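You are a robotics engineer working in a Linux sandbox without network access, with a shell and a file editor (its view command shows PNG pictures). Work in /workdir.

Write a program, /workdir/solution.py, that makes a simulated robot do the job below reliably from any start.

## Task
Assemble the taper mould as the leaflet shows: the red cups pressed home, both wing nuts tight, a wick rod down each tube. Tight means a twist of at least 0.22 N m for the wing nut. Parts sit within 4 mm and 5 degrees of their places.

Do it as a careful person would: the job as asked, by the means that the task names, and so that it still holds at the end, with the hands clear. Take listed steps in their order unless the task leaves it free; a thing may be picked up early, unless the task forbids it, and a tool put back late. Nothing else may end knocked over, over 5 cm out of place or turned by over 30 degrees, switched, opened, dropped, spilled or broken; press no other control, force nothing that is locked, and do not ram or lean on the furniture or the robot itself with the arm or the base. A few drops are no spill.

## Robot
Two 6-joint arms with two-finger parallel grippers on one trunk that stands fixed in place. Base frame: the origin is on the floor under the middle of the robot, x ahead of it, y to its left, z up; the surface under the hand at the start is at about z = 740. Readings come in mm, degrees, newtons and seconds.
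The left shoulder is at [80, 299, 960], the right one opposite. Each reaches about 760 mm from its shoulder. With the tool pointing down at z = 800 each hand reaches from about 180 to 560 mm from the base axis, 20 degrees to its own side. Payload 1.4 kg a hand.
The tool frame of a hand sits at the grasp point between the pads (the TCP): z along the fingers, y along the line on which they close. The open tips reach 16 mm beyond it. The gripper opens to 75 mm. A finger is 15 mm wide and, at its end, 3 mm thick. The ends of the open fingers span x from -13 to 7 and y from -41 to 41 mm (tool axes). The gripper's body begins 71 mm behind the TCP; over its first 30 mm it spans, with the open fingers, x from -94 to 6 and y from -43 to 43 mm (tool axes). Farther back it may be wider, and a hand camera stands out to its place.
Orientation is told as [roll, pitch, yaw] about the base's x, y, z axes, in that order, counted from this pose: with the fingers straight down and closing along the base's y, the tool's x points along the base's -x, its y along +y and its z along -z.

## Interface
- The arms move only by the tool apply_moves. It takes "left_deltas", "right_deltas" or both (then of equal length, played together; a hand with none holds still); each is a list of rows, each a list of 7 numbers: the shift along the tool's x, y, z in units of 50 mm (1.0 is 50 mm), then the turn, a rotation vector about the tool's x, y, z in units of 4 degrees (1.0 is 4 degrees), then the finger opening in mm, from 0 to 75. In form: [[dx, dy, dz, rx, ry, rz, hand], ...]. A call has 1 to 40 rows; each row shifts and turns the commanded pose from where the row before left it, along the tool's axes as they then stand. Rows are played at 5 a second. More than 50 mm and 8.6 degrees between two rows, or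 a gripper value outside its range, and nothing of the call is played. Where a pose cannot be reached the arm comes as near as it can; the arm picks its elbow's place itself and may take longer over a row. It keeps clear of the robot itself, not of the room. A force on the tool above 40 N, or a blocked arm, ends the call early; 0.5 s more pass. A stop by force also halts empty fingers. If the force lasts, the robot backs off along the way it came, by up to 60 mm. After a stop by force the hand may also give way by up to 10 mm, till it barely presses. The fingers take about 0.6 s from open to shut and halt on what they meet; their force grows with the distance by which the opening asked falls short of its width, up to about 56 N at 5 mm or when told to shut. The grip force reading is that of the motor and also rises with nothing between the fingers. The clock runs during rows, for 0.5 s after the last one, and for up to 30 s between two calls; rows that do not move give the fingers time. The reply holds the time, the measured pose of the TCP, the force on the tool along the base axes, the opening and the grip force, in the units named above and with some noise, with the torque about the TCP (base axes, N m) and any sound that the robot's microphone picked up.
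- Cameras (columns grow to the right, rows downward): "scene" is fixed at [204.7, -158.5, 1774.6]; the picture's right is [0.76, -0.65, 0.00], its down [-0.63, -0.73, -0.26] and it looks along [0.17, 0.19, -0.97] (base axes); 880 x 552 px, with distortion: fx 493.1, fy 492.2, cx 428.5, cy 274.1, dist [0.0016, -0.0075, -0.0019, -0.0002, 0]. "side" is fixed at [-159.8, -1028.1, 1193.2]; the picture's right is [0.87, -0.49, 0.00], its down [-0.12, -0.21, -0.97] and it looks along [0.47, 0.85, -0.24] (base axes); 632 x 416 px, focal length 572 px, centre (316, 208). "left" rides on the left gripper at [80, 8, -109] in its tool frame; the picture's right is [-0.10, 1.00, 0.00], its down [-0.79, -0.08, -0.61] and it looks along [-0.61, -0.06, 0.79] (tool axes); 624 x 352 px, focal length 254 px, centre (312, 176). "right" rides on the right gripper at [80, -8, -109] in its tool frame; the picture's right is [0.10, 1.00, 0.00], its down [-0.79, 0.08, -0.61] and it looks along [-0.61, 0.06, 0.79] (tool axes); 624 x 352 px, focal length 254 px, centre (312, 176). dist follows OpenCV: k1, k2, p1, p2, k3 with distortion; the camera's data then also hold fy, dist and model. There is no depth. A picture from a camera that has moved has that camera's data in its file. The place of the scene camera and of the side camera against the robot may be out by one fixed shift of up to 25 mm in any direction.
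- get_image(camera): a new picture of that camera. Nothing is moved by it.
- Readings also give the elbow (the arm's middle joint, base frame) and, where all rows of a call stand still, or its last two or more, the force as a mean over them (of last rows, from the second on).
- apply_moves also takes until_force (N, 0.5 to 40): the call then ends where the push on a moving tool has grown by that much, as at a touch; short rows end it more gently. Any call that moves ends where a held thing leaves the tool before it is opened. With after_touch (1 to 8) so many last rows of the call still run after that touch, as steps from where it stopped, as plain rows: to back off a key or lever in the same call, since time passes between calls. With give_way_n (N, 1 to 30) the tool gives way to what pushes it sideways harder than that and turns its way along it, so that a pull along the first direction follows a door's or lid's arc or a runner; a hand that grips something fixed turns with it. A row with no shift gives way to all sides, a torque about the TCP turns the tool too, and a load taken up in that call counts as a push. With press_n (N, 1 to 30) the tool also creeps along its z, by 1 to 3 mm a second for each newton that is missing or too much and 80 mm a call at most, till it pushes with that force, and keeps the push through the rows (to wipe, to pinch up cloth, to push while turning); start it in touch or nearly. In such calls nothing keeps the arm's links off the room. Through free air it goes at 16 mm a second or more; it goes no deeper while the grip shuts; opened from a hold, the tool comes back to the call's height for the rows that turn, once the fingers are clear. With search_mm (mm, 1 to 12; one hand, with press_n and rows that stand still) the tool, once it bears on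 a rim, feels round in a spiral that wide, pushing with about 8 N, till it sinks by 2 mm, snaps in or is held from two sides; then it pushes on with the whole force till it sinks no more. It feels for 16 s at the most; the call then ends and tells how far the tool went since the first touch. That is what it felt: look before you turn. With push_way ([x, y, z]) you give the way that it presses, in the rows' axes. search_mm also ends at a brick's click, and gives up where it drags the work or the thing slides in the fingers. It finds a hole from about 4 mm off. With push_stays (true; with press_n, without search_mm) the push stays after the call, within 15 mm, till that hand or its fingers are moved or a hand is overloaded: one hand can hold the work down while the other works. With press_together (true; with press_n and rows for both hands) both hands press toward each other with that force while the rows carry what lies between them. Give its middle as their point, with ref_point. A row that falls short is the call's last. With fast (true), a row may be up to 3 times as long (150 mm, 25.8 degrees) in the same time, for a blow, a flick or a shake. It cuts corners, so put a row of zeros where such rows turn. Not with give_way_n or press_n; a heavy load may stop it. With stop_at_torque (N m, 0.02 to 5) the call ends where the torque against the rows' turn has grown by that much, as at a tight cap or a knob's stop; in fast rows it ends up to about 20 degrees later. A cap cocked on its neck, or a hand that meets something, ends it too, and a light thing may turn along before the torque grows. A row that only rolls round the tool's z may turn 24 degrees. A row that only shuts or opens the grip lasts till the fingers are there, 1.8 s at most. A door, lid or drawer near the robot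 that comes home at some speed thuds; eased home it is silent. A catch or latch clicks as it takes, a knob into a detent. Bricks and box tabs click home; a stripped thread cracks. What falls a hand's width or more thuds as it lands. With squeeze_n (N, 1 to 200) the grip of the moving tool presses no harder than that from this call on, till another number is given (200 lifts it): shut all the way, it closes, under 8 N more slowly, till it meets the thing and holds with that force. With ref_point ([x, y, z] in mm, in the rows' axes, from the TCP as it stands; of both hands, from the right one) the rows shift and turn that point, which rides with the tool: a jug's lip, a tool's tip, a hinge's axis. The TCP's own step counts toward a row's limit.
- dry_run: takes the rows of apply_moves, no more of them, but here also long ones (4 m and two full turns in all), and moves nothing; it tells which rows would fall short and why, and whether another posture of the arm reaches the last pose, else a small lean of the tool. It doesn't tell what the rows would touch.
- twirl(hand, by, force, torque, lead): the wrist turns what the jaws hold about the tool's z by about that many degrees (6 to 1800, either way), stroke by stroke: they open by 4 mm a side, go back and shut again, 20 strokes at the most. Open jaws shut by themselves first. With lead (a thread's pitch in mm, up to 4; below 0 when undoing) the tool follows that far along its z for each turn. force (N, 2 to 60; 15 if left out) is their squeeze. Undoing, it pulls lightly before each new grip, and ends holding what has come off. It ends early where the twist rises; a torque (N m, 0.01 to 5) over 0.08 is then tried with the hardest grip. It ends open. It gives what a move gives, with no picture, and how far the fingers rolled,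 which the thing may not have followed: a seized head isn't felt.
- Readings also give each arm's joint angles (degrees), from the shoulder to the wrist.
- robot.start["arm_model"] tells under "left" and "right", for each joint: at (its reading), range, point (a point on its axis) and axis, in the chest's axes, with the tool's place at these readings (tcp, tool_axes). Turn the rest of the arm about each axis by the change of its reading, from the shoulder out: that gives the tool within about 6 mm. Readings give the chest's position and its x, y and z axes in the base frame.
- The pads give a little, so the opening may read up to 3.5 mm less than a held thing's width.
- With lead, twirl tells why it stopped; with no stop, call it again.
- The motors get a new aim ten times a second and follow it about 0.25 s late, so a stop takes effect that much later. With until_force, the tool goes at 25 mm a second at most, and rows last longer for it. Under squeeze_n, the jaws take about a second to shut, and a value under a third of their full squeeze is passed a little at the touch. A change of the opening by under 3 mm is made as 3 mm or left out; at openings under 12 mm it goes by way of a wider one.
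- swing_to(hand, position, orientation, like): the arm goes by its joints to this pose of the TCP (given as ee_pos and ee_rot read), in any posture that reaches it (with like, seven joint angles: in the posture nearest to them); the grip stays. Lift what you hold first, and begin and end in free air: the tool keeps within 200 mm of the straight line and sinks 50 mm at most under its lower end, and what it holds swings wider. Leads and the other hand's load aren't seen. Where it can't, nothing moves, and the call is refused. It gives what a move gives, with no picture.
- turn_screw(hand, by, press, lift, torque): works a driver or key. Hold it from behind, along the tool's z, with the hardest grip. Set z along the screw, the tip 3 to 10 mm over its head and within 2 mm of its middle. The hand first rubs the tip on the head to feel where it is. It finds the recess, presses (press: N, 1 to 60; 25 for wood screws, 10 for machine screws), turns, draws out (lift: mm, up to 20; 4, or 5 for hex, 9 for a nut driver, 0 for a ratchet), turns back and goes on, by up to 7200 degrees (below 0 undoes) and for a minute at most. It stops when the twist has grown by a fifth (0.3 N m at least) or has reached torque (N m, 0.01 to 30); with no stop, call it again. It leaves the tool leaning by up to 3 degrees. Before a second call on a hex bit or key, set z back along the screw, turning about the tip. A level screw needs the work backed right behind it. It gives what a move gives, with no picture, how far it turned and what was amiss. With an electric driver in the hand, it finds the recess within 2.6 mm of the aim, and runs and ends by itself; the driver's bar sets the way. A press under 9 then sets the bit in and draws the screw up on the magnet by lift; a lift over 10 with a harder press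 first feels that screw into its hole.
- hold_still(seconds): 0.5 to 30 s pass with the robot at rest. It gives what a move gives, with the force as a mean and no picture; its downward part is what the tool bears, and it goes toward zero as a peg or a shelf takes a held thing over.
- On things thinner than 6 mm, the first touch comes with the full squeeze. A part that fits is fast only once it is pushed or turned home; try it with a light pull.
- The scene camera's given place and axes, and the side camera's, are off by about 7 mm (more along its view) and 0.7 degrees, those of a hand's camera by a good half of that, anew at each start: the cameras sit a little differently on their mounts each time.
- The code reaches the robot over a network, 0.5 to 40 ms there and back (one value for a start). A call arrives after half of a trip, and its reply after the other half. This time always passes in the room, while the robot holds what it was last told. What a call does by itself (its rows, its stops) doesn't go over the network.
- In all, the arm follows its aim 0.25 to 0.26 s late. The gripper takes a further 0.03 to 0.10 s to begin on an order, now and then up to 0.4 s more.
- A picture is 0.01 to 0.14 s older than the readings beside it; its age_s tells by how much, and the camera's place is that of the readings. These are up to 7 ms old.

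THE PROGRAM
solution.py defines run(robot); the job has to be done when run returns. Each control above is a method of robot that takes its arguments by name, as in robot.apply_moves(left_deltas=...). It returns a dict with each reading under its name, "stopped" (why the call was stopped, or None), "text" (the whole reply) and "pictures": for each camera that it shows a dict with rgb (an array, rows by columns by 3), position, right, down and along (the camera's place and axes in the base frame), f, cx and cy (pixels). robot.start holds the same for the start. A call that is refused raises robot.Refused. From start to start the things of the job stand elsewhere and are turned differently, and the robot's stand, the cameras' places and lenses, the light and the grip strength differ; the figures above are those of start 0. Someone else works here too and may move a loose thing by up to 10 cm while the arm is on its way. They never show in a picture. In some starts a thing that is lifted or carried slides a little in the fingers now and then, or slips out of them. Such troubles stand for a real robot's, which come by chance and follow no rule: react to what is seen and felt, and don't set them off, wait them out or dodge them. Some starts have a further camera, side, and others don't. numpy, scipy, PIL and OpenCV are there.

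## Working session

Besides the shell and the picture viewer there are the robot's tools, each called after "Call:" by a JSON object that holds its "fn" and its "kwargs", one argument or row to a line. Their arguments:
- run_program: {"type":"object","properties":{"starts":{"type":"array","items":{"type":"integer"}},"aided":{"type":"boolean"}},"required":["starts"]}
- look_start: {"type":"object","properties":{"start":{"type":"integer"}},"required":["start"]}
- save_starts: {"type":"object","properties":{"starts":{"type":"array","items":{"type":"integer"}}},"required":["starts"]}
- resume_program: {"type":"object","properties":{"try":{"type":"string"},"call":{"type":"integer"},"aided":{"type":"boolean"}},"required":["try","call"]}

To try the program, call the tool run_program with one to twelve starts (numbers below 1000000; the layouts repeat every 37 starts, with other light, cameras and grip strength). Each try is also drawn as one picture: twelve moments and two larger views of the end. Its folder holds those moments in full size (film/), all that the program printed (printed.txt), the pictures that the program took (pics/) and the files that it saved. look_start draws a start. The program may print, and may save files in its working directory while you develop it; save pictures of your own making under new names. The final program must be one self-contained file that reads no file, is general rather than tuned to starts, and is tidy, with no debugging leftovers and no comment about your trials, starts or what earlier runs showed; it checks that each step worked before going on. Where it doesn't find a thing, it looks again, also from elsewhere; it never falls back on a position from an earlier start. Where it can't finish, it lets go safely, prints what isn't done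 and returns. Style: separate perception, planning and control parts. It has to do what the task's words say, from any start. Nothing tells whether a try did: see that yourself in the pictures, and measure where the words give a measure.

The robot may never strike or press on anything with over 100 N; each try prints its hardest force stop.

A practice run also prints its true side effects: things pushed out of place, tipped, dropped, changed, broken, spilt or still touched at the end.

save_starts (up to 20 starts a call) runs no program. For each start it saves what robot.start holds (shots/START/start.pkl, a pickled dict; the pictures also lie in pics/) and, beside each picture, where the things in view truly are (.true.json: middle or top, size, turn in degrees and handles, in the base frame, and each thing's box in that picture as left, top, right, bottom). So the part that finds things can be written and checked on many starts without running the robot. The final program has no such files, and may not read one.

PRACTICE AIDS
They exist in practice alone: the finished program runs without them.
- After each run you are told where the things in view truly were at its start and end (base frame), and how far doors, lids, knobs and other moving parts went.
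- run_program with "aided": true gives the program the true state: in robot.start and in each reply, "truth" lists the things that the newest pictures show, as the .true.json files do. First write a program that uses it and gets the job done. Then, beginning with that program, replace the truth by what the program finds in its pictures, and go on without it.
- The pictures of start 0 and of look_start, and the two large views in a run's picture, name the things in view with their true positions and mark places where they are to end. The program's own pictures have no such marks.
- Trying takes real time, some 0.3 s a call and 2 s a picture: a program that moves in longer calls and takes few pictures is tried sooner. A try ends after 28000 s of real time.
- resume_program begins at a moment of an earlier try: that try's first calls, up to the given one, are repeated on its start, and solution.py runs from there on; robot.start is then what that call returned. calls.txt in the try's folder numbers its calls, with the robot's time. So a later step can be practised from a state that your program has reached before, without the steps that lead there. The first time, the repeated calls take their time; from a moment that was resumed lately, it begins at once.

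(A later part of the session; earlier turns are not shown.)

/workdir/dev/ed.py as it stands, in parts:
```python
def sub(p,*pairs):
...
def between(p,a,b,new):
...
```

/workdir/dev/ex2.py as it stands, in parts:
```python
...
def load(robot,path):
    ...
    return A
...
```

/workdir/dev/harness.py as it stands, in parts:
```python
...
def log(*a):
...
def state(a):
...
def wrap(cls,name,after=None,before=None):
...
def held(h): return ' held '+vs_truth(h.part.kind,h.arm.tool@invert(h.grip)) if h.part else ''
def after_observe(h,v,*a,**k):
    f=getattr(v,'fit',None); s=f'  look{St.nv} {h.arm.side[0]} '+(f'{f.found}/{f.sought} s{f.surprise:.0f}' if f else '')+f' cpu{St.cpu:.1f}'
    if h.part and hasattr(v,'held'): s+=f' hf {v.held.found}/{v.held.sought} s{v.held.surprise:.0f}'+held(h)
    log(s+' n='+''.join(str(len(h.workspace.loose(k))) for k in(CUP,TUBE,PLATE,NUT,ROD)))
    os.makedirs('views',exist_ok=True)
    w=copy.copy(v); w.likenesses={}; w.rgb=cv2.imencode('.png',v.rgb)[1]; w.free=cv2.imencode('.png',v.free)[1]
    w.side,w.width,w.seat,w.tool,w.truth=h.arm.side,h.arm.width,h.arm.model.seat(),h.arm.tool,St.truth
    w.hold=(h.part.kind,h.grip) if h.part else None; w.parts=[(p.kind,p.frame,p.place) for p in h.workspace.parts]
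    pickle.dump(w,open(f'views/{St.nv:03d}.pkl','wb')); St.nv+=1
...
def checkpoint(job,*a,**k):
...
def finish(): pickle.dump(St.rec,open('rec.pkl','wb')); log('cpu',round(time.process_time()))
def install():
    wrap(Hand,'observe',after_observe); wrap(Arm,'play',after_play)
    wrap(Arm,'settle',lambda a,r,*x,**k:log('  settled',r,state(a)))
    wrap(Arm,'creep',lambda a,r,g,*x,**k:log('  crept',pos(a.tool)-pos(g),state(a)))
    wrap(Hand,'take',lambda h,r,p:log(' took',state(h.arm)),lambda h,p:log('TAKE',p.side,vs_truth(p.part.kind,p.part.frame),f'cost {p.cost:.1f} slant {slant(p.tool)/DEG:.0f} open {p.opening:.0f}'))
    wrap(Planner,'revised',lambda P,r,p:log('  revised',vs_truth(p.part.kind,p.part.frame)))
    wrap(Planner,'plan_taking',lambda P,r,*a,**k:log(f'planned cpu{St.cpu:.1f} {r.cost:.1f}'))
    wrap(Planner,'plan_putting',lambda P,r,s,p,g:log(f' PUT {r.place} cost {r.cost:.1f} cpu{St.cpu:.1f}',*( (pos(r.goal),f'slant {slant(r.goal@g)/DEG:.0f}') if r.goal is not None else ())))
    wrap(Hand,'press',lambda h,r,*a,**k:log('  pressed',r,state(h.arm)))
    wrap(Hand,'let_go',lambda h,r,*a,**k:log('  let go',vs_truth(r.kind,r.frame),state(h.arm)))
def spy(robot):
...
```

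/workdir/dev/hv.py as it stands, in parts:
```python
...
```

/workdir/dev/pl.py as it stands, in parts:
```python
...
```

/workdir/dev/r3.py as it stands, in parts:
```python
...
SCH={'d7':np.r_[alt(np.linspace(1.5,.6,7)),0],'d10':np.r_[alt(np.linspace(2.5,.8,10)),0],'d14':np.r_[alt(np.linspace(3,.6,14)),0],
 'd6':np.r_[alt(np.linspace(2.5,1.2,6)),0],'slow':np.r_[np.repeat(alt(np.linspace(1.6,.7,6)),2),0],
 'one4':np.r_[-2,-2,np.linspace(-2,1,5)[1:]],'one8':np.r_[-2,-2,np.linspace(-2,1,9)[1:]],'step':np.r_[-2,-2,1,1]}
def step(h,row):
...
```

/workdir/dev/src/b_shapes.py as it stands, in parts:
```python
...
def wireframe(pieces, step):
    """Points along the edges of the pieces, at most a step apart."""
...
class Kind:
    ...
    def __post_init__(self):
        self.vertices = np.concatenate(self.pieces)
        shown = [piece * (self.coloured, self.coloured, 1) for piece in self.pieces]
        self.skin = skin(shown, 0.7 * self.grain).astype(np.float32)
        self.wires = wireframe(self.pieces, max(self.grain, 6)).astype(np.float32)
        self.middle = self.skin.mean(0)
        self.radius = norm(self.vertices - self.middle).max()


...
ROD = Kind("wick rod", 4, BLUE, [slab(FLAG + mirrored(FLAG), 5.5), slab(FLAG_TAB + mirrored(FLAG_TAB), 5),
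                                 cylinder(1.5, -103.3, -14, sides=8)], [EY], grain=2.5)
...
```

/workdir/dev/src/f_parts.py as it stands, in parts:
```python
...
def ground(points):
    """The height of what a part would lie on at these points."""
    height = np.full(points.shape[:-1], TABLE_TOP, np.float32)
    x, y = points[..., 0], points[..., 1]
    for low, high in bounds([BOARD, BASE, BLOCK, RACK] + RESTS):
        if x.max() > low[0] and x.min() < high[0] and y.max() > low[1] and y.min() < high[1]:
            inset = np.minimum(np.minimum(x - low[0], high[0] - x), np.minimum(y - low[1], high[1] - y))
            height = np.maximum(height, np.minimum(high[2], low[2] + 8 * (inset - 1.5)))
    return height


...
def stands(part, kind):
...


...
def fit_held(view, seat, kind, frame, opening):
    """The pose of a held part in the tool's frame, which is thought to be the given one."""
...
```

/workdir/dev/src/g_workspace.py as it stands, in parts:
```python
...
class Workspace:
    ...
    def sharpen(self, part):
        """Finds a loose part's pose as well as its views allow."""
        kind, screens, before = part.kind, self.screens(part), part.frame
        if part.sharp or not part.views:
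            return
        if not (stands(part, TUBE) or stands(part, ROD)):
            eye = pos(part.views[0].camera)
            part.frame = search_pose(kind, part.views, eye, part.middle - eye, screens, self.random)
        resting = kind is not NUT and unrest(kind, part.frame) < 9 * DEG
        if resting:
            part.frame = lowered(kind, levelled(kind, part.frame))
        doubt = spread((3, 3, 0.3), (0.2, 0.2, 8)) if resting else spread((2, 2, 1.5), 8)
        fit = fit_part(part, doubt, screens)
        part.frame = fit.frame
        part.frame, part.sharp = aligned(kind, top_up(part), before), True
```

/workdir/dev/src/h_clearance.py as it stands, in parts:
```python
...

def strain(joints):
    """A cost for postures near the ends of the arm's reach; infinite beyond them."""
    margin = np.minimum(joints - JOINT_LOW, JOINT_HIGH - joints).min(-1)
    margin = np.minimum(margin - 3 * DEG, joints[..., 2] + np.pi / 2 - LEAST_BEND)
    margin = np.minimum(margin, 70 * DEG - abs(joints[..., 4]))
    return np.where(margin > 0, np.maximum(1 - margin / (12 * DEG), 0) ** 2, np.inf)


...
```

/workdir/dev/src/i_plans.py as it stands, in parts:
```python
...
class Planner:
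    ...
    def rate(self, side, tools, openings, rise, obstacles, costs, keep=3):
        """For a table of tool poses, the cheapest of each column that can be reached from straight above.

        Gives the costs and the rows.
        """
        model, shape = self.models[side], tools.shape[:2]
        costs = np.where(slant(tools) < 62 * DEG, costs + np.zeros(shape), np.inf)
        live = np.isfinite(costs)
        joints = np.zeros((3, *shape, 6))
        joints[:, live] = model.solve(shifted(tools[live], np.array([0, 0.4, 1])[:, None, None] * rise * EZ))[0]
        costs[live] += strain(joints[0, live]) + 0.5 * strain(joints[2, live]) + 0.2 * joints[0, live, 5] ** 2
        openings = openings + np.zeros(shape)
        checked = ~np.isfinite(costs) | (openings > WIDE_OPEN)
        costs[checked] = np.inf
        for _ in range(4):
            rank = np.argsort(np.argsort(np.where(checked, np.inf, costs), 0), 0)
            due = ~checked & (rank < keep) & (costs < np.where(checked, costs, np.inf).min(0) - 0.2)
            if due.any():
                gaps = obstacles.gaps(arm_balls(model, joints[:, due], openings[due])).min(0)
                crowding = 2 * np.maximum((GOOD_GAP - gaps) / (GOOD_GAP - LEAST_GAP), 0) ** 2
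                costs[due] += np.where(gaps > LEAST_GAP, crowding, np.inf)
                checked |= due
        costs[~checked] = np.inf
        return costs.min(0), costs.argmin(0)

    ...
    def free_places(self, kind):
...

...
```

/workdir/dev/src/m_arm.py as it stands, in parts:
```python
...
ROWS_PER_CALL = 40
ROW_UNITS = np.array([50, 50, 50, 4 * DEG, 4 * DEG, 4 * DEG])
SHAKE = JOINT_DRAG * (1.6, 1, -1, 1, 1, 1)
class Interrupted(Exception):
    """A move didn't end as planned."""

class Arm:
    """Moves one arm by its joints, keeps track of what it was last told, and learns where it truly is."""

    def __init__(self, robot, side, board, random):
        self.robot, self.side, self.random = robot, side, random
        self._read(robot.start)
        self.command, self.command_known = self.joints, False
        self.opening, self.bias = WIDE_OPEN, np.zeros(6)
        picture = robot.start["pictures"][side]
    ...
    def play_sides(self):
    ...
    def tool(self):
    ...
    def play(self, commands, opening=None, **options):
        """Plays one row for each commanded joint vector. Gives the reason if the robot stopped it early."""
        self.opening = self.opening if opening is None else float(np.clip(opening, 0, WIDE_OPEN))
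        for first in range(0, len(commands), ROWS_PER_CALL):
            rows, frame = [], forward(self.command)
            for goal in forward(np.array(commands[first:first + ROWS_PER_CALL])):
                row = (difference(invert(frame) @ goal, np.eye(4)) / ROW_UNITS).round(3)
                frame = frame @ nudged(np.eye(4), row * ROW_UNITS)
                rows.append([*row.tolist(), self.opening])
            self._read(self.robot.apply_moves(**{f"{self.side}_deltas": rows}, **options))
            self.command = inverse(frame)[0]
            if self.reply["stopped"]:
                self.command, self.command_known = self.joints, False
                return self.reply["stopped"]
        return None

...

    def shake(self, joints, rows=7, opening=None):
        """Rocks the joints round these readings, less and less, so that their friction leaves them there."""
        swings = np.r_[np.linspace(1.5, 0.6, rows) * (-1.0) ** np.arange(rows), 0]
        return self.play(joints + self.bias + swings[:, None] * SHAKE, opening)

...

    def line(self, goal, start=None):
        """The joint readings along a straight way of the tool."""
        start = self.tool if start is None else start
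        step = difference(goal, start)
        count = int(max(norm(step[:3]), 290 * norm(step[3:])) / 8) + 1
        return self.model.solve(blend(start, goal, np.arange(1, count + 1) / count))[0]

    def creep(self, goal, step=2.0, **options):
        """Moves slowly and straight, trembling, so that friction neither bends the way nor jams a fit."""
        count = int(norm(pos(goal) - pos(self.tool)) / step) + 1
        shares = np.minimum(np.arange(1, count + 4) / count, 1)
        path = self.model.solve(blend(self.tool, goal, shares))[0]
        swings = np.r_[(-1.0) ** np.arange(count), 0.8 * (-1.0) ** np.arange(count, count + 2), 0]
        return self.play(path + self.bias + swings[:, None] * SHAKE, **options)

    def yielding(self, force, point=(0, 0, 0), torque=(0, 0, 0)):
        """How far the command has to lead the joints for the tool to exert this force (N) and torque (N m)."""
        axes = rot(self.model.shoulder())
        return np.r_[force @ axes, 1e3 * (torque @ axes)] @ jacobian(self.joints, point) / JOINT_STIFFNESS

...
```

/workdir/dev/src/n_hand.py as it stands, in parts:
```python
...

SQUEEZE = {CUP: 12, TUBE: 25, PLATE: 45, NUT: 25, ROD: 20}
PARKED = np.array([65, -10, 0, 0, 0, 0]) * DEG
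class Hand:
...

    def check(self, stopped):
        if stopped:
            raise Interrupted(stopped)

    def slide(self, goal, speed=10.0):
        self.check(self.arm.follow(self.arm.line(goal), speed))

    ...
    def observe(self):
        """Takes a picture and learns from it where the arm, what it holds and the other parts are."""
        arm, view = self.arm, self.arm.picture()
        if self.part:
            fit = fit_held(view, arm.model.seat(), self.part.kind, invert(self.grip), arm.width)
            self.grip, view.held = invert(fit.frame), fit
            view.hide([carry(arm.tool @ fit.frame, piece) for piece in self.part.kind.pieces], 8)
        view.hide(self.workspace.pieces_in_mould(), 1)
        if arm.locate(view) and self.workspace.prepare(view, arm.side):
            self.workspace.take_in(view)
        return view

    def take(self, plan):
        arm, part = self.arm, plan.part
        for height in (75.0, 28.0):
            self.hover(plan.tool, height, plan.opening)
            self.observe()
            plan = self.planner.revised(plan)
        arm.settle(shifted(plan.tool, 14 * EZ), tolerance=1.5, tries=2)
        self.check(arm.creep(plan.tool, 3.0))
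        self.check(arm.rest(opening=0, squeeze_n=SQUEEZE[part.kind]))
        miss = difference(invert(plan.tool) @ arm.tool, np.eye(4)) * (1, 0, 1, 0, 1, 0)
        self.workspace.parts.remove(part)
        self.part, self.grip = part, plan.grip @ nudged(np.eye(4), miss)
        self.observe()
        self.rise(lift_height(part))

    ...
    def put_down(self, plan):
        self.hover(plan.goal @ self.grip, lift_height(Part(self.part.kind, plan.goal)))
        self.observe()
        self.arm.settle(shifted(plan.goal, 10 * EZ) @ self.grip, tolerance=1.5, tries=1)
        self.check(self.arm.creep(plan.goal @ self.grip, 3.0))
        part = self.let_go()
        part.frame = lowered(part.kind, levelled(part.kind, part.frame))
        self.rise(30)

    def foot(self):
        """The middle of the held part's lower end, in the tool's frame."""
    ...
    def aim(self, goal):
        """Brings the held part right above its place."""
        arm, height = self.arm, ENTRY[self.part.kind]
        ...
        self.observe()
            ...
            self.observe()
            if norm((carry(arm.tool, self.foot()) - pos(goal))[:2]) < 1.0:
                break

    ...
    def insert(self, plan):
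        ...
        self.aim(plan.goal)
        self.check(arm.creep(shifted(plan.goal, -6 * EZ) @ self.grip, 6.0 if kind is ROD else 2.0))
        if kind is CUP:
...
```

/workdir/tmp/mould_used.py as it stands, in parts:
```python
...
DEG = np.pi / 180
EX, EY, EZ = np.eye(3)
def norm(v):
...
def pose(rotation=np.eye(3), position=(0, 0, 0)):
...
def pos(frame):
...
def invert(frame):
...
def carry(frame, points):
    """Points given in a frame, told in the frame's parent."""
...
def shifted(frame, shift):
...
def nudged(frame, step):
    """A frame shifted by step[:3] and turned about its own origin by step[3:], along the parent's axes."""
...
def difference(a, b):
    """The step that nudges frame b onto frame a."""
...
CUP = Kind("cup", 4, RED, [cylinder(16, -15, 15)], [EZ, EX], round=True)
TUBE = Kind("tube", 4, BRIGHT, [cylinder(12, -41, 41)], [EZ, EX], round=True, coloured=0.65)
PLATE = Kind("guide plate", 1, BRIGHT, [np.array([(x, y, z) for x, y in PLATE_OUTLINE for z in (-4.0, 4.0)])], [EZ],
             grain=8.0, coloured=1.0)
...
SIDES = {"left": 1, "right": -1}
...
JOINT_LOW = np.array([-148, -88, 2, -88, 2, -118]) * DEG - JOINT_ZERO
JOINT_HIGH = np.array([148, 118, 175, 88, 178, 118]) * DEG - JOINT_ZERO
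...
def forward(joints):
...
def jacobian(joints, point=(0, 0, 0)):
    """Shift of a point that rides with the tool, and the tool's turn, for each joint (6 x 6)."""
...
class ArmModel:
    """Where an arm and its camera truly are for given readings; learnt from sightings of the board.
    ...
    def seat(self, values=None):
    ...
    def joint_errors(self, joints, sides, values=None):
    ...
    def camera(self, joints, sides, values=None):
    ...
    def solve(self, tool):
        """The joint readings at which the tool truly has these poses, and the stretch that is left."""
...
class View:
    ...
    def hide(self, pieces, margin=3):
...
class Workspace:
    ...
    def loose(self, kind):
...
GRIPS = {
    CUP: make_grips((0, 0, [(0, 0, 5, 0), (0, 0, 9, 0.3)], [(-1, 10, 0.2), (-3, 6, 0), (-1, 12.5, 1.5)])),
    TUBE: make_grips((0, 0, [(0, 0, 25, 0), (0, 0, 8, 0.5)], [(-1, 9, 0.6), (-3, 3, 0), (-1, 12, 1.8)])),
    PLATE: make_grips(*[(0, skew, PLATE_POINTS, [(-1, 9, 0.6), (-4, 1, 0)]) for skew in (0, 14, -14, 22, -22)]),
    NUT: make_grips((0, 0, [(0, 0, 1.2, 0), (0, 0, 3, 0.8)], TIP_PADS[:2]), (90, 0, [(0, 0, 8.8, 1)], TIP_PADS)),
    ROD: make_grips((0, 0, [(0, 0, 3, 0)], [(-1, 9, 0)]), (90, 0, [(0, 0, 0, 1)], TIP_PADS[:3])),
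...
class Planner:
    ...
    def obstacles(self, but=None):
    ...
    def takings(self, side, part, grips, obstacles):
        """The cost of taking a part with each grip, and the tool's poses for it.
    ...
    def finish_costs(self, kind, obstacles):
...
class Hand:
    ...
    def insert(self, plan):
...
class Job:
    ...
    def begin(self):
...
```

View /workdir/tmp/a.png

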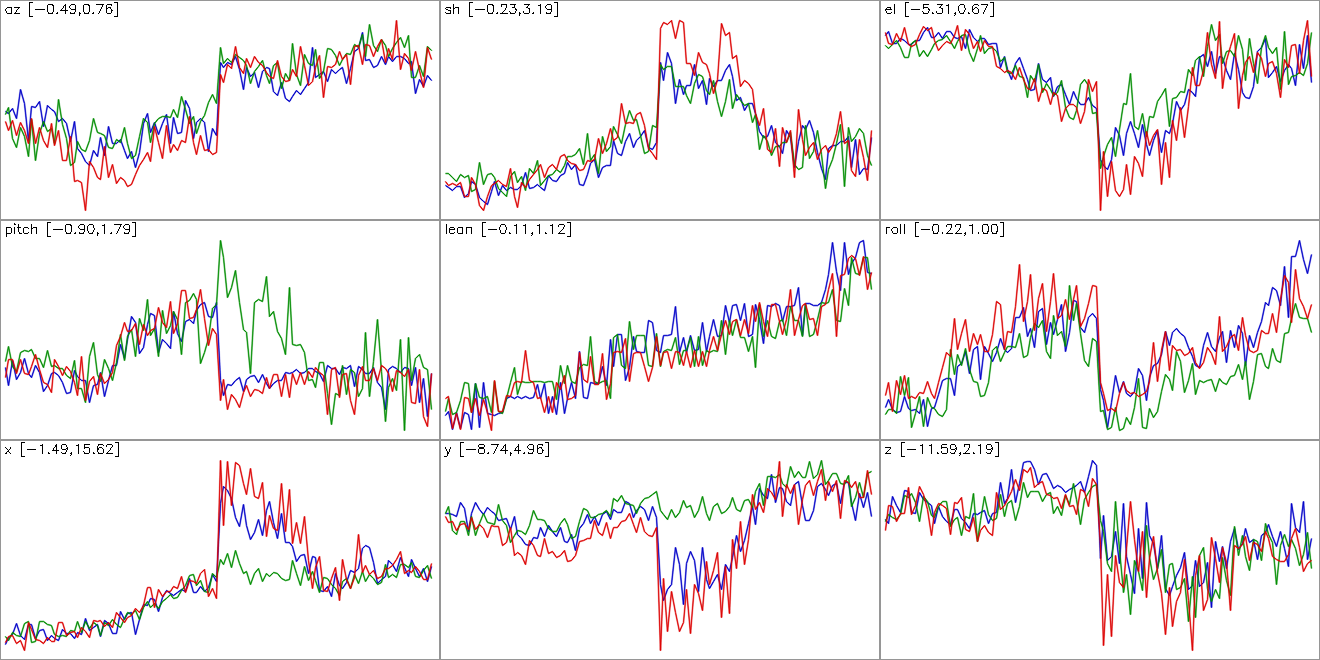

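```bash
cd /workdir/tmp; cat >> ../dev/r3.py <<'E'
print('----')
meas=np.array([np.mean([difference(forward(q+m[0,name][n][0]),forward(q))/[1,1,1,DEG,DEG,DEG] for m in M],0) for name in SCH for n in range(7)])
def sim(f):
    rng=np.random.default_rng(1); mine=true=forward(q); E=[]
    for name,s in SCH.items():
        for n in range(7):
            off=rng.uniform(-1,1,6)*DEG*1.3
            for g in forward(np.array([q+off,q+off,*(q+s[:,None]*SHAKE)])):
                row=(difference(invert(mine)@g,np.eye(4))/ROW_UNITS).round(3); mine=mine@step('',row); true=true@f(row)
            E.append(difference(true,mine)/[1,1,1,DEG,DEG,DEG])
    return np.array(E)
H={'rot*1.01':lambda r:step('',r*[1,1,1,1.01,1.01,1.01]),'shift*1.01':lambda r:step('',r*[1.01,1.01,1.01,1,1,1]),
 'r.1mm':lambda r:step('',np.r_[(r[:3]*50).round(1)/50,r[3:]]),'r.1deg':lambda r:step('',np.r_[r[:3],(r[3:]*4).round(1)/4]),'r.01deg':lambda r:step('',np.r_[r[:3],(r[3:]*4).round(2)/4]),
 'f16':lambda r:step('',r.astype(np.float16).astype(float)),'mid':lambda r:step('mid',r),
 'dead':lambda r:step('',np.where(abs(r)<.005,0,r))}
for k,f in H.items():
    E=sim(f); print(k,E[-1],'corr',[round(np.corrcoef(E[:,i],meas[:,i])[0,1],2) if E[:,i].std()>1e-6 else 0 for i in range(6)])
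print(meas[::4])
job=pickle.load(open('/workdir/runs/011_start10/ck/256.pkl','rb'))[0]
for r,c in(('011_start10',256),('011_start21',274)):
    job=pickle.load(open(f'/workdir/runs/{r}/ck/{c}.pkl','rb'))[0]; m=job.hands['left'].arm.model
    print(r,m.joint_errors(np.array([-42,58,-66,8,0,0])*DEG,0)/DEG,np.sqrt(np.diag(m.covariance))[6:12]/DEG)
E
python3 ../dev/r3.py | sed -n '/----/,$p'
```

```text
----
rot*1.01 [ 1.32 -0.29 -0.5   0.    0.01  0.01] corr [np.float64(0.77), np.float64(0.11), np.float64(-0.42), np.float64(0.66), np.float64(-0.67), np.float64(0.93)]
shift*1.01 [ 0.    0.04 -0.02  0.    0.    0.  ] corr [np.float64(0.85), np.float64(0.58), np.float64(-0.72), 0, 0, 0]
r.1mm [-3.58  1.54 -0.03  0.    0.    0.  ] corr [np.float64(-0.93), np.float64(0.82), np.float64(-0.26), 0, 0, 0]
r.1deg [ 0.12  0.07  0.14  1.26 -1.3  -2.19] corr [np.float64(0.84), np.float64(0.16), np.float64(-0.09), np.float64(0.35), np.float64(0.57), np.float64(-0.74)]
r.01deg [-0.02  0.02  0.04  0.46 -0.22  0.46] corr [np.float64(-0.9), np.float64(0.42), np.float64(0.54), np.float64(0.9), np.float64(0.64), np.float64(0.85)]
f16 [ 0.    0.13  0.03 -0.01 -0.   -0.02] corr [np.float64(0.51), np.float64(-0.3), np.float64(0.16), np.float64(-0.45), np.float64(-0.18), np.float64(-0.5)]
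mid [-132.4    28.85   49.55    0.      0.      0.  ] corr [np.float64(-0.77), np.float64(-0.11), np.float64(0.42), 0, 0, 0]
dead [-1.25  0.03 -0.09  0.01  0.    0.  ] corr [np.float64(-0.51), np.float64(0.63), np.float64(0.45), np.float64(-0.38), np.float64(-0.52), np.float64(-0.64)]
[[-0.69  1.04 -2.43  0.03  0.38  0.06]
 [-0.4   0.91 -1.7  -0.04  0.31  0.16]
 [-0.57  0.45 -1.22  0.16  0.29 -0.09]
 [-0.05  0.61 -2.09 -0.04  0.19  0.05]
 [-0.15 -0.03 -1.47  0.1   0.11  0.07]
 [ 0.19 -0.93 -1.97  0.17  0.16  0.1 ]
 [ 0.88 -0.63 -3.04  0.16  0.14  0.12]
 [ 0.61 -0.68 -2.39  0.11  0.19  0.19]
 [ 1.7  -1.03 -0.76  0.16  0.17  0.16]
 [ 2.49  0.35  1.36  0.21 -0.19  0.44]
 [ 2.77  0.32  0.26  0.19 -0.12  0.56]
 [ 3.61  1.24 -0.73  0.4   0.09  0.64]
 [ 5.    1.54 -0.72  0.36 -0.02  0.66]
 [ 4.44  1.14 -0.33  0.4  -0.11  0.42]]
011_start10 [ 0.54  0.47  0.62  2.4  -0.51  0.66] [0.83 0.16 0.12 0.09 0.05 0.14]
011_start21 [ 0.68  1.14 -0.06 -1.38 -1.23 -0.45] [0.83 0.17 0.13 0.09 0.05 0.14]
```

```bash
cd /workdir/tmp; cat > t.py <<'E'
import sys; sys.path.insert(0,'/workdir/dev')
from harness import *
for r,c in(('011_start10',256),('011_start21',274)):
    job=pickle.load(open(f'/workdir/runs/{r}/ck/{c}.pkl','rb'))[0]; W,P=job.workspace,job.planner
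    for p in W.parts:
        if p.place is None and p.kind in(TUBE,PLATE,CUP): print(p.kind.name,p.middle,p.tilt/DEG,len(p.views))
    pl=W.loose(PLATE)[0]; print(W.leaflet[0][[0,2]])
    for s in SIDES:
        c,t=P.takings(s,pl,GRIPS[PLATE],P.obstacles()); f=P.finish_costs(PLATE,P.obstacles(pl))[s]; print(s,np.isfinite(c).sum(),np.isfinite(f).sum(),(c+f).min())
E
python3 t.py
```

```text
guide plate [140.6  -8.2 757.1] 0.1606235222468911 3
tube [-226.8  161.4  752. ] 90.01058910792709 1
tube [-226.9  267.9  752. ] 89.99296162177895 1
[[ 189.  -271.7  740.8]
 [ 247.4  144.2  740.8]]
left 0 328 inf
right 0 170 inf
guide plate [143.2   0.4 756.9] 0.009405186618288597 3
[[ 193.2 -170.   740.8]
 [ 193.2  250.   740.8]]
left 0 336 inf
right 0 258 inf
```

```bash
cd /workdir; python3 - <<'E'
import sys; sys.path.insert(0,'dev')
from ed import *
sub('m_arm.py','''                row = (difference(invert(frame) @ goal, np.eye(4)) / ROW_UNITS).round(3)
                frame = frame @ nudged(np.eye(4), row * ROW_UNITS)
                rows.append([*row.tolist(), self.opening])''','''                step = (difference(invert(frame) @ goal, np.eye(4)) / ROW_GRAIN).round() * ROW_GRAIN
                frame = frame @ nudged(np.eye(4), step)
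                rows.append([*(step / ROW_UNITS).tolist(), self.opening])''',
'ROW_UNITS = np.array([50, 50, 50, 4 * DEG, 4 * DEG, 4 * DEG])','''ROW_UNITS = np.repeat([50, 4 * DEG], 3)
ROW_GRAIN = np.repeat([0.1, 0.01 * DEG], 3)  # rows in whole steps of this are followed exactly''')
between('m_arm.py','    def shake(self','    def line(self','''    def shake(self, path, rocking=SHAKE, **options):
        """Rocks the joints as they go along a path, and less and less at its end, so that friction leaves them there."""
        swings = np.r_[np.full(len(path) - 1, 1.6), np.linspace(1.6, 0.6, 7), 0]
        path = np.r_[path, [path[-1]] * 7]
        return self.play(path + (swings * (-1.0) ** np.arange(len(swings))[::-1])[:, None] * rocking, **options)

    def creep(self, tools, point=(0, 0, 0), **options):
        """Shakes along poses near the present one. The first joint, whose play is the worst, stays where it is.

        The others make up for it at a point that rides with the tool. Gives the readings that they aimed at.
        """
        joints = self.model.solve(tools)[0]
        slopes = jacobian(self.joints, point) * np.repeat([1, 40], 3)[:, None]
        lack = joints[:, 0] - self.joints[0] - self.model.values[ArmModel.PLAY][0] * self.play_sides[0]
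        joints[:, 1:] += lack[:, None] * np.linalg.lstsq(slopes[:, 1:], slopes[:, 0], rcond=None)[0]
        commands = np.c_[np.full(len(joints), self.command[0]), (joints + self.bias)[:, 1:]]
        check(self.shake(commands, SHAKE * (np.arange(6) > 0), **options))
        return joints[-1]

    def miss(self, goal, point):
        return norm((carry(self.tool, point) - carry(goal, point)) * (1, 1, 0.5))

    def settle(self, goal, point=(0, 0, 0), tolerance=0.6, tries=4):
        """Brings a point that rides with the tool to its place at the goal pose."""
        for attempt in range(tries):
            aimed = self.model.solve(goal)[0]
            if attempt == 0 and abs(aimed[0] - self.joints[0]) > 0.25 * DEG:
                check(self.shake((aimed + self.bias)[None]))
            else:
                aimed = self.creep(goal[None], point)
            self.bias[1:] += (aimed - self.joints)[1:] * (0.6 if attempt == 0 else 0.4)
            if self.miss(goal, point) < tolerance:
                break

    def sink(self, goal, point=(0, 0, 0), step=2.5, **options):
        """Creeps straight down to a pose."""
        height = max(pos(self.tool)[2] - pos(goal)[2], 0)
        heights = np.linspace(height, 0, int(height / step) + 2)[1:]
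        self.creep(shifted(goal, heights[:, None] * EZ), point, **options)

''')
between('m_arm.py','    def creep(self, goal, step=2.0','    def yielding','')
sub('m_arm.py','''class Arm:''','''def check(stopped):
    if stopped:
        raise Interrupted(stopped)


class Arm:''')
s=open('dev/src/n_hand.py').read()
s=s.replace('''    def check(self, stopped):
        if stopped:
            raise Interrupted(stopped)

''','').replace('self.check(','check(')
s=s.replace("check(arm.creep(plan.tool, 3.0))","arm.sink(plan.tool, step=3.5)").replace("check(self.arm.creep(plan.goal @ self.grip, 3.0))","self.arm.sink(plan.goal @ self.grip)")
s=s.replace("check(arm.creep(shifted(plan.goal, -6 * EZ) @ self.grip, 6.0 if kind is ROD else 2.0))","arm.sink(shifted(plan.goal, -5 * EZ) @ self.grip, self.foot(), 8.0 if kind is ROD else 2.0)")
s=s.replace("CUP: 12,","CUP: 5,").replace("tolerance=1.5, tries=2","tolerance=1.2, tries=2")
s=s.replace('''            fit = fit_held(view, arm.model.seat(), self.part.kind, invert(self.grip), arm.width)
            self.grip, view.held = invert(fit.frame), fit
            view.hide([carry(arm.tool @ fit.frame, piece) for piece in self.part.kind.pieces], 8)''','''            view.held = fit_held(view, arm.model.seat(), self.part.kind, invert(self.grip), arm.width)
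            view.hide([carry(arm.tool @ invert(self.grip), piece) for piece in self.part.kind.pieces], 8)''')
s=s.replace('''        arm.settle(shifted(plan.tool, 14 * EZ), tolerance=1.2, tries=2)
''','''        arm.settle(shifted(plan.tool, 16 * EZ), tolerance=1.2, tries=2)
''')
s=s.replace('''            if norm((carry(arm.tool, self.foot()) - pos(goal))[:2]) < 1.0:''','''            if arm.miss(shifted(goal, height * EZ) @ self.grip, self.foot()) < 1.0:''')
open('dev/src/n_hand.py','w').write(s)
sub('f_parts.py','low[2] + 8 * (inset - 1.5)','low[2] + 40 * (inset - 1.5)')
sub('b_shapes.py','wireframe(self.pieces, max(self.grain, 6))','wireframe(self.pieces, 6)')
sub('g_workspace.py','if not (stands(part, TUBE) or stands(part, ROD)):','if not (stands(part, TUBE) or stands(part, ROD) or kind is PLATE):')
sub('h_clearance.py','''def strain(joints):
    """A cost for postures near the ends of the arm's reach; infinite beyond them."""
    margin = np.minimum(joints - JOINT_LOW, JOINT_HIGH - joints).min(-1)
    margin = np.minimum(margin - 3 * DEG,''','''def strain(model, joints):
    """A cost for postures near the ends of the arm's reach; infinite beyond them."""
    both = np.stack([joints, joints + model.joint_errors(joints, 0.0)])
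    margin = np.minimum(both - JOINT_LOW, JOINT_HIGH - both).min((0, -1))
    margin = np.minimum(margin - 3 * DEG,''')
sub('i_plans.py','strain(joints[0, live]) + 0.5 * strain(joints[2, live]) + 0.2 * joints[0, live, 5] ** 2','strain(model, joints[0, live]) + strain(model, joints[2, live]) / 2 + joints[0, live, 5] ** 2 / 5')
sub('dev/harness.py',"""    wrap(Arm,'settle',lambda a,r,*x,**k:log('  settled',r,state(a)))
    wrap(Arm,'creep',lambda a,r,g,*x,**k:log('  crept',pos(a.tool)-pos(g),state(a)))""","""    wrap(Arm,'settle',lambda a,r,g,p=(0,0,0),**k:log('  settled',carry(a.tool,p)-carry(g,p),state(a)))
    wrap(Arm,'sink',lambda a,r,g,p=(0,0,0),*x,**k:log('  sunk',carry(a.tool,p)-carry(g,p),state(a)))""",
"""f' hf {v.held.found}/{v.held.sought} s{v.held.surprise:.0f}'""","""f' hf {v.held.found}/{v.held.sought} s{v.held.surprise:.0f} d{difference(v.held.frame,invert(h.grip))/[1,1,1,DEG,DEG,DEG]}'""",
"""f'{f.found}/{f.sought} s{f.surprise:.0f}' if f""","""f'{f.found}/{f.sought} s{f.surprise:.0f} m{pos(v.camera@invert(h.arm.model.seat()))-pos(h.arm.tool)}' if f""")
E
cat > solution.py <<'E'
import sys
sys.path.insert(0,'/workdir/dev')
from harness import *
install()
def run(robot):
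    job=Job(spy(robot))
    try:
        job.begin()
        for kind in (CUP,TUBE,PLATE,ROD):
            checkpoint(job)
            for n in range(7):
                if not job.planner.free_places(kind): break
                try: job.step(kind)
                except Interrupted as e:
                    log('INTERRUPTED',e)
                    if any(h.part for h in job.hands.values()): raise
        checkpoint(job)
    except Exception as e:
        log(traceback.format_exc()); print(repr(e))
    finish()
E
python3 dev/build.py
```

```text
2027 lines
```

Call:
{"fn": "run_program", "kwargs": {
  "starts": [21,10,25],
  "aided": true
}}

```text
start 21: the program ran to its end; ended at 712 s after 391 calls; force stops 0; side effects: mould tube2 on the floor; picture: runs/013_start21/film.png
truly, at the start (base frame, mm): mould tube middle [307.0, 32.0, 794.0], turned -78.0 degrees; wick rod middle [314.0, -290.0, 810.0], turned -90.0 degrees; mould tube middle [302.0, 103.0, 794.0], turned 42.0 degrees; wick rod middle [384.0, -291.0, 810.0], turned -90.0 degrees; mould tube middle [350.0, 403.0, 794.0], turned 107.0 degrees; wick rod middle [454.0, -290.0, 810.0], turned -90.0 degrees; mould tube middle [471.0, 233.0, 794.0], turned 96.0 degrees; wick rod middle [526.0, -290.0, 810.0], turned -90.0 degrees; guide plate middle [537.0, 30.0, 771.0], turned -90.0 degrees; tip cup middle [310.0, 187.0, 768.0], turned 26.0 degrees; tip cup middle [472.0, 374.0, 768.0], turned 51.0 degrees; tip cup middle [568.0, 440.0, 756.0], turned 0.0 degrees; tip cup middle [571.0, 347.0, 768.0], turned 150.0 degrees; wing nut middle [306.0, -217.0, 760.0], turned 176.0 degrees; wing nut middle [364.0, -210.0, 760.0], turned 123.0 degrees; mould base middle [410.0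, 30.0, 812.0], turned -90.0 degrees
truly, at the end (base frame, mm): mould tube middle [376.0, -77.0, 788.0], turned -17.0 degrees; wick rod middle [408.0, -4.0, 827.0], turned -3.0 degrees; mould tube middle [373.0, 124.0, 789.0], turned 78.0 degrees; wick rod middle [408.0, -55.0, 826.0], turned -4.0 degrees; mould tube middle [195.0, -313.0, 12.0], turned -107.0 degrees; wick rod middle [411.0, 56.0, 828.0], turned -1.0 degrees; mould tube middle [410.0, 56.0, 826.0], turned 72.0 degrees; wick rod middle [408.0, 101.0, 826.0], turned -6.0 degrees; guide plate middle [410.0, 30.0, 849.0], turned -90.0 degrees; tip cup middle [410.0, 4.0, 782.0], turned 20.0 degrees; tip cup middle [410.0, 108.0, 782.0], turned -4.0 degrees; tip cup middle [410.0, -48.0, 782.0], turned 162.0 degrees; tip cup middle [410.0, 56.0, 782.0], turned 130.0 degrees; wing nut middle [306.0, -217.0, 760.0], turned 176.0 degrees; wing nut middle [364.0, -210.0, 760.0], turned 123.0 degrees; mould base middle [410.0, 30.0, 812.0], turned -90.0 degrees

start 10: the program ran to its end; ended at 642 s after 362 calls; force stops 0; side effects: mould tube3 on the floor; picture: runs/013_start10/film.png
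truly, at the start (base frame, mm): mould tube middle [316.0, 139.0, 794.0], turned -107.0 degrees; wick rod middle [364.0, -289.0, 810.0], turned -90.0 degrees; mould tube middle [420.0, 390.0, 794.0], turned 165.0 degrees; wick rod middle [434.0, -290.0, 810.0], turned -90.0 degrees; mould tube middle [327.0, 198.0, 794.0], turned -40.0 degrees; wick rod middle [504.0, -290.0, 810.0], turned -90.0 degrees; mould tube middle [467.0, 391.0, 794.0], turned -138.0 degrees; wick rod middle [576.0, -290.0, 810.0], turned -90.0 degrees; guide plate middle [587.0, 30.0, 771.0], turned -90.0 degrees; tip cup middle [326.0, 260.0, 768.0], turned -70.0 degrees; tip cup middle [371.0, -63.0, 768.0], turned -24.0 degrees; tip cup middle [616.0, 292.0, 768.0], turned -66.0 degrees; tip cup middle [363.0, 81.0, 768.0], turned -9.0 degrees; wing nut middle [435.0, -241.0, 760.0], turned 135.0 degrees; wing nut middle [504.0, -230.0, 760.0], turned 17.0 degrees; mould base middle [460.0, 30.0, 812.0], turned -90.0 degrees
truly, at the end (base frame, mm): mould tube middle [460.0, 56.0, 826.0], turned -107.0 degrees; wick rod middle [457.0, -40.0, 827.0], turned 3.0 degrees; mould tube middle [423.0, -22.0, 788.0], turned -11.0 degrees; wick rod middle [470.0, 121.0, 843.0], turned -19.0 degrees; mould tube middle [460.0, 4.0, 826.0], turned -55.0 degrees; wick rod middle [460.0, 5.0, 828.0], turned 0.0 degrees; mould tube middle [343.0, -113.0, 12.0], turned 83.0 degrees; wick rod middle [460.0, 57.0, 828.0], turned 0.0 degrees; guide plate middle [460.0, 31.0, 849.0], turned -90.0 degrees; tip cup middle [457.0, 107.0, 787.0], turned -126.0 degrees; tip cup middle [460.0, -48.0, 782.0], turned 10.0 degrees; tip cup middle [460.0, 4.0, 782.0], turned -105.0 degrees; tip cup middle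 [460.0, 56.0, 782.0], turned 2.0 degrees; wing nut middle [435.0, -241.0, 760.0], turned 135.0 degrees; wing nut middle [504.0, -230.0, 760.0], turned 17.0 degrees; mould base middle [460.0, 30.0, 812.0], turned -90.0 degrees

start 25: the program ran to its end; ended at 300 s after 164 calls; force stops 0; side effects: tip cup2 is still touched; picture: runs/013_start25/film.png
truly, at the start (base frame, mm): mould tube middle [299.0, 108.0, 794.0], turned -61.0 degrees; wick rod middle [314.0, -390.0, 810.0], turned -90.0 degrees; mould tube middle [446.0, 152.0, 794.0], turned 117.0 degrees; wick rod middle [384.0, -391.0, 810.0], turned -90.0 degrees; mould tube middle [219.0, 115.0, 752.0], turned 90.0 degrees; wick rod middle [454.0, -390.0, 810.0], turned -90.0 degrees; mould tube middle [546.0, 273.0, 794.0], turned 169.0 degrees; wick rod middle [526.0, -390.0, 810.0], turned -90.0 degrees; guide plate middle [537.0, -70.0, 771.0], turned -90.0 degrees; tip cup middle [316.0, 17.0, 768.0], turned -139.0 degrees; tip cup middle [319.0, -129.0, 768.0], turned 148.0 degrees; tip cup middle [228.0, -4.0, 756.0], turned -88.0 degrees; tip cup middle [383.0, 151.0, 768.0], turned 145.0 degrees; wing nut middle [358.0, -327.0, 760.0], turned -179.0 degrees; wing nut middle [428.0, -319.0, 760.0], turned -70.0 degrees; mould base middle [410.0, -70.0, 812.0], turned -90.0 degrees
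truly, at the end (base frame, mm): mould tube middle [299.0, 108.0, 794.0], turned -61.0 degrees; wick rod middle [314.0, -389.0, 810.0], turned -90.0 degrees; mould tube middle [446.0, 152.0, 794.0], turned 117.0 degrees; wick rod middle [384.0, -391.0, 810.0], turned -90.0 degrees; mould tube middle [219.0, 115.0, 752.0], turned 90.0 degrees; wick rod middle [456.0, -391.0, 810.0], turned -90.0 degrees; mould tube middle [546.0, 273.0, 794.0], turned 169.0 degrees; wick rod middle [524.0, -390.0, 810.0], turned -90.0 degrees; guide plate middle [537.0, -70.0, 771.0], turned -90.0 degrees; tip cup middle [410.0, 8.0, 782.0], turned -151.0 degrees; tip cup middle [410.0, -96.0, 782.0], turned 146.0 degrees; tip cup middle [411.0, -147.0, 783.0], turned 177.0 degrees; tip cup middle [410.0, -44.0, 782.0], turned 156.0 degrees; wing nut middle [358.0, -327.0, 760.0], turned -179.0 degrees; wing nut middle [428.0, -319.0, 760.0], turned -70.0 degrees; green work board middle [420.0, -70.0, 769.0], turned -90.0 degrees
Interrupted('stopped in row 4 (left hand): the arm was blocked; the commanded pose is now the measured one')
```

```bash
cd /workdir; f(){ grep -E "sunk|pressed|settled|INTERR|!!|PUT|TAKE|let go|held" $1/log.txt | sed -E 's/cpu[0-9.]+ //; s/ M \[[^]]*\]//; s/ tyaw -?[0-9]+//; s/ n=[0-9]+//; s/ +/ /g' | cut -c1-165; }; f runs/013_start21 | awk '$1>=160 && $1<=300'
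```

```text
 160 295 look43 r 103/149 s2 m[-0.4 0.2 0. ] hf 48/105 s2 d[ 0.7 0. -0.6 -0.5 -2.5 -0. ] held cup [ -0.1 -78.9 795.4] tilt 0 err [ 0.9 1.1 -0.6] ttilt 0
 161 299 sunk [0.8 1.1 5.6] tcp [ 1. -76.2 803.1] sl 1 F [ 0.6 -0.7 2.1] w 31.3 g 9
 164 303 !! heard: snap
 165 304 pressed True tcp [ -0. -75.8 801.4] sl 1 F [-0.7 0.3 0.4] w 31.0 g 45
 166 305 let go cup [ -0.3 -76.7 781. ] tilt 0 err [-0.3 1.3 -1. ] ttilt 0 tcp [ 0.3 -75.8 801.7] sl 1 F [ 1.1 1. -0.4] w 41.8 g 0
 169 313 TAKE left tube [-107.8 73. 793.8] tilt 0 err [ 0.2 0. -0.2] ttilt 0 cost 0.1 slant 0 open 40
 175 324 settled [-0.1 -0.6 0.1] tcp [-110.1 74.5 837.9] sl 0 F [-0.6 0.2 -0.3] w 38.2 g 0
 176 326 sunk [ 0.1 -0.5 -1. ] tcp [-109.9 74.7 820.8] sl 0 F [-0.6 0.8 -1. ] w 38.2 g 0
 178 328 look47 l 114/122 s1 m[-0.2 -0.2 -0. ] hf 35/64 s1 d[-0.5 -0.4 0.7 0.1 0.6 -0. ] held tube [-108. 72.9 793.8] tilt 0 err [ 0. -0.1 -0.2] ttilt 0
 179 330 PUT 3 cost 0.0 [ 0. 78. 826.] slant 0
 181 332 look48 l 193/233 s1 m[-0.1 0.1 -0.2] hf 32/64 s2 d[-1.1 0. -1.1 -0.1 -1.7 -0. ] held tube [ 0.9 77.1 847.3] tilt 0 err [-0.1 0.1 -0.7] ttilt 1
 185 341 settled [-0.3 0.7 -1.5] tcp [ -2.3 80. 869.6] sl 0 F [ 0.2 -0.3 -0.5] w 23.0 g 22
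 186 341 look49 l 189/230 s6 m[ 0. -0.5 0.1] hf 28/64 s1 d[-0.8 0. 0.6 -0.2 0.2 -0. ] held tube [ -0.1 78.7 842.6] tilt 0 err [-0.1 0.7 -0.4] ttilt 0
 190 350 settled [-0.8 -0.9 0.7] tcp [ -2.9 79. 871.7] sl 0 F [ 0.6 -0.1 -0.1] w 23.0 g 22
 191 350 look50 l 193/235 s1 m[-0. -0. 0.1] hf 34/64 s2 d[-1.1 0.1 -0.9 -0.2 -1.5 -0. ] held tube [ -0.7 77.4 844.7] tilt 0 err [ 0.3 0.4 -0.3] ttilt 0
 192 355 sunk [ 2. -1.3 15.7] tcp [ -1.5 78.7 863.7] sl 1 F [-2.3 0.7 3.7] w 23.0 g 22
 195 359 pressed False tcp [ -3.1 81.5 862.5] sl 0 F [-1.4 1.1 -1.4] w 23.0 g 23
 196 360 let go tube [ -0.7 80. 835.5] tilt 0 tcp [ -3.5 80.5 862.5] sl 0 F [0. 0. 0.5] w 34.2 g 0
 199 367 TAKE right tube [-103. 2.2 793.9] tilt 0 err [ 0. 0.2 -0.1] ttilt 0 cost 0.1 slant 0 open 40
 205 378 settled [-1.2 -0.2 1.6] tcp [-106.3 -0.2 839.4] sl 0 F [-0.5 -1.6 0.3] w 38.9 g 0
 206 381 sunk [-0.1 -0.4 1.6] tcp [-105.1 -0.4 823.5] sl 0 F [-0.4 -0.6 0.9] w 38.9 g 0
 208 382 look54 r 120/150 s5 m[ 0.5 -0.3 -0.1] hf 32/64 s1 d[-0.3 -0.1 0.9 -0.1 0.7 0. ] held tube [-103. 2.3 793.8] tilt 0 err [-0. 0.3 -0.2] ttilt 0
 209 384 PUT 0 cost 0.0 [ 0. -78. 826.] slant 0
 211 386 look55 r 205/252 s13 m[-1. 0.4 -0.1] hf 31/64 s1 d[-0.8 -0.3 -0.6 -0.1 -1.1 -0. ] held tube [ 2. -80.6 847.8] tilt 0 err [ 2. -0.6 -0.2] ttilt 0
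 215 395 settled [-1.3 -1.6 -1.9] tcp [ -3.9 -81.3 872.1] sl 0 F [-0.4 0.2 0.1] w 23.4 g 22
 216 395 look56 r 200/239 s1 m[-0.1 0.1 0.1] hf 35/64 s1 d[-0.3 0. 1.1 -0.1 0.8 0. ] held tube [ -1. -79.5 842.2] tilt 0 err [ 1. 0.5 -0.8] ttilt 1
 220 404 settled [-1.7 -0.7 -0.3] tcp [ -4.3 -80.6 873.7] sl 0 F [-0.6 0.3 0.2] w 23.4 g 22
 221 404 look57 r 207/247 s1 m[ 0. -0.2 0.1] hf 36/64 s1 d[-0.4 0. 0.9 -0. 0.6 0. ] held tube [ -1.4 -78.8 843.7] tilt 0 err [ 0.6 0.2 -0.3] ttilt 1
 222 409 sunk [ 2.5 3.2 15.3] tcp [ -1.7 -77.8 866.2] sl 1 F [-0.2 0. 4.6] w 23.0 g 22
 225 413 pressed False tcp [ -2.7 -80.9 865.3] sl 1 F [ 1.6 1.8 -1.4] w 23.4 g 22
 226 414 let go tube [ 0.5 -78.8 835.4] tilt 1 tcp [ -1.6 -79.5 865.2] sl 1 F [-0.5 -0.3 0.1] w 34.2 g 0
 229 420 TAKE left tube [ 61.4 203. 793.1] tilt 0 err [ 0.4 -0. -0.9] ttilt 0 cost 0.1 slant 0 open 40
 235 430 settled [0.2 0.6 1.2] tcp [ 58.4 203.7 838.4] sl 0 F [-1.2 0.1 -0.6] w 40.3 g 0
 236 433 sunk [ 0.8 -1.3 1. ] tcp [ 59. 201.8 822.2] sl 0 F [ 1.1 -0.6 -0.1] w 40.3 g 0
 238 435 look61 l 86/120 s1 m[ 0.1 -0.1 0.2] hf 36/64 s1 d[-0.6 0. 1.2 0. 0.5 -0. ] held tube [ 61.2 203. 793.3] tilt 0 err [ 0.2 0. -0.7] ttilt 0
 239 437 PUT 2 cost 0.0 [ 0. 26. 826.] slant 0
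 241 440 look62 l 149/207 s3 m[-0.1 0.3 0.2] hf 35/64 s1 d[-0.6 0.1 1.1 -0.1 0.4 0. ] held tube [ -0.6 25.5 845. ] tilt 1 err [ 0.4 -0.5 -1. ] ttilt 1
 245 449 settled [-0.4 -0.2 -1.5] tcp [ -3.1 27.5 870.3] sl 0 F [ 0.1 0.2 -0.2] w 23.0 g 23
 246 449 look63 l 146/204 s1 m[-0. 0.1 0. ] hf 36/64 s2 d[-0.5 0. 1.3 -0. 0.6 0. ] held tube [ -0.3 25.8 842.5] tilt 0 err [ 0.7 -0.2 -0.5] ttilt 0
 247 454 sunk [ 0.5 -0.7 4.7] tcp [ -2.8 27.3 853.4] sl 0 F [-1.1 0.9 0.6] w 23.0 g 23
 250 458 pressed False tcp [ -3. 26.8 854.4] sl 0 F [-2.4 1.4 -0.3] w 23.0 g 22
 251 459 let go tube [ 0.1 25.1 826.7] tilt 0 err [ 0.1 -0.9 0.7] ttilt 0 tcp [ -2. 26.4 854.1] sl 1 F [-0.3 0.6 0.4] w 34.2 g 0
 253 460 TAKE left tube [-59.8 372.8 793.9] tilt 0 err [ 0.2 -0.2 -0.1] ttilt 0 cost 0.2 slant 8 open 40
 259 470 settled [0.7 0.4 0.8] tcp [-62.4 372.4 838.1] sl 8 F [ 0.5 0.5 -0.3] w 40.0 g 0
 260 473 sunk [1. 0.9 1. ] tcp [-62.1 372.9 822.3] sl 8 F [ 0.8 -0.3 -0.3] w 40.0 g 0
 262 475 look67 l 53/63 s1 m[ 0.2 -0.1 -0. ] hf 53/64 s2 d[-0.6 -0.1 1.5 -0.2 1. 0. ] held tube [-59.9 373.1 793.7] tilt 0 err [ 0.1 0.1 -0.3] ttilt 0
 263 476 PUT 1 cost 0.1 [ 0. -26. 826.] slant 8
 265 482 look68 l 121/175 s1 m[-0.3 0.2 -0.1] hf 42/64 s1 d[-0.8 0.1 0.9 -0.3 0. 0. ] held tube [ -1.4 -25.8 845. ] tilt 0 err [ 0.6 0.2 -0. ] ttilt 0
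 269 491 settled [-0.4 0.3 1.4] tcp [ -3.2 -25.2 873.6] sl 8 F [-1.3 1.2 0.1] w 23.0 g 23
 270 491 look69 l 118/175 s3 m[-0.5 0.1 -0.2] hf 36/64 s0 d[-0.6 0.2 0.5 -0.2 -0.3 0. ] held tube [ -0.4 -25.8 845.4] tilt 0 err [ 0.6 0.2 -0.6] ttilt 0
 271 496 sunk [ 2. -3.7 16.2] tcp [ -2. -27.9 865.3] sl 9 F [0.2 0.7 4. ] w 23.0 g 23
 274 500 pressed False tcp [ -1.9 -26.6 864.9] sl 9 F [-0.1 -0.4 0.1] w 23.0 g 23
 275 501 let go tube [ 1.3 -27.7 836.7] tilt 1 err [ 15.3 -12.7 9.7] ttilt 32 tcp [ -1.7 -26.9 864.9] sl 9 F [-0.7 -0.5 0.3] w 34.2 g 0
 277 502 TAKE left plate [127.1 0.7 770.3] tilt 0 err [ 0.1 0.7 -0.7] ttilt 0 cost 2.5 slant 30 open 60
 283 513 settled [-1.1 1.3 -0.8] tcp [126. 7.3 792.7] sl 29 F [-1.3 -0.7 -0.3] w 60.1 g 0
 284 516 sunk [1.2 0.3 3.1] tcp [128.3 6.3 780.7] sl 30 F [-0.4 0.2 -0.4] w 60.1 g 0
 286 517 look73 l 45/58 s0 m[-0. -0. 0.] hf 47/105 s0 d[ 0.2 0. -0.3 0.6 -0.1 0. ] held plate [127.9 0.7 770.3] tilt 0 err [-0.1 0.7 -0.7] ttilt 0
 287 519 PUT 0 cost 0.9 [ 0. 0. 849.] slant 30
 289 522 look74 l 81/85 s5 m[ 0.6 0. -0.1] hf 47/105 s1 d[-0.1 -0.5 0.2 0.5 -0.2 -0.3] held plate [ -0.8 1.4 876. ] tilt 2 err [-0.8 0.4 -1. ] ttilt 2
 293 531 settled [-0.9 0.9 -1.6] tcp [ -0.9 6.4 888.9] sl 29 F [-0.1 -0.4 -1.5] w 43.6 g 42
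 294 531 look75 l 84/87 s2 m[ 0.3 0. -0.4] hf 47/106 s1 d[ 0.6 -0. -0.9 0.2 -0.1 0.1] held plate [ -0.9 0.9 878.4] tilt 0 err [ 0.1 0.9 -0.6] ttilt 1
 297 538 settled [0.2 0.4 0.5] tcp [ 0.2 5.9 891. ] sl 30 F [-0.7 0.8 -1.6] w 43.6 g 43
 298 538 look76 l 83/86 s1 m[ 0.1 -0. -0.3] hf 49/105 s1 d[-0. -0.4 0. 0.5 -0.2 -0.4] held plate [ 0.2 0.4 880.5] tilt 0 err [ 0.2 1.4 -0.5] ttilt 0
 299 544 sunk [-0.6 -0.1 25.2] tcp [ -0.7 5.8 879.6] sl 31 F [-2.8 3.6 7.5] w 43.6 g 43
 300 546 let go plate [ -0.6 -0. 869.2] tilt 1 err [-0.6 -0. 6.2] ttilt 15 tcp [ 0.9 7. 880.6] sl 31 F [ 0.2 -0.7 -0.2] w 53.6 g 0
```

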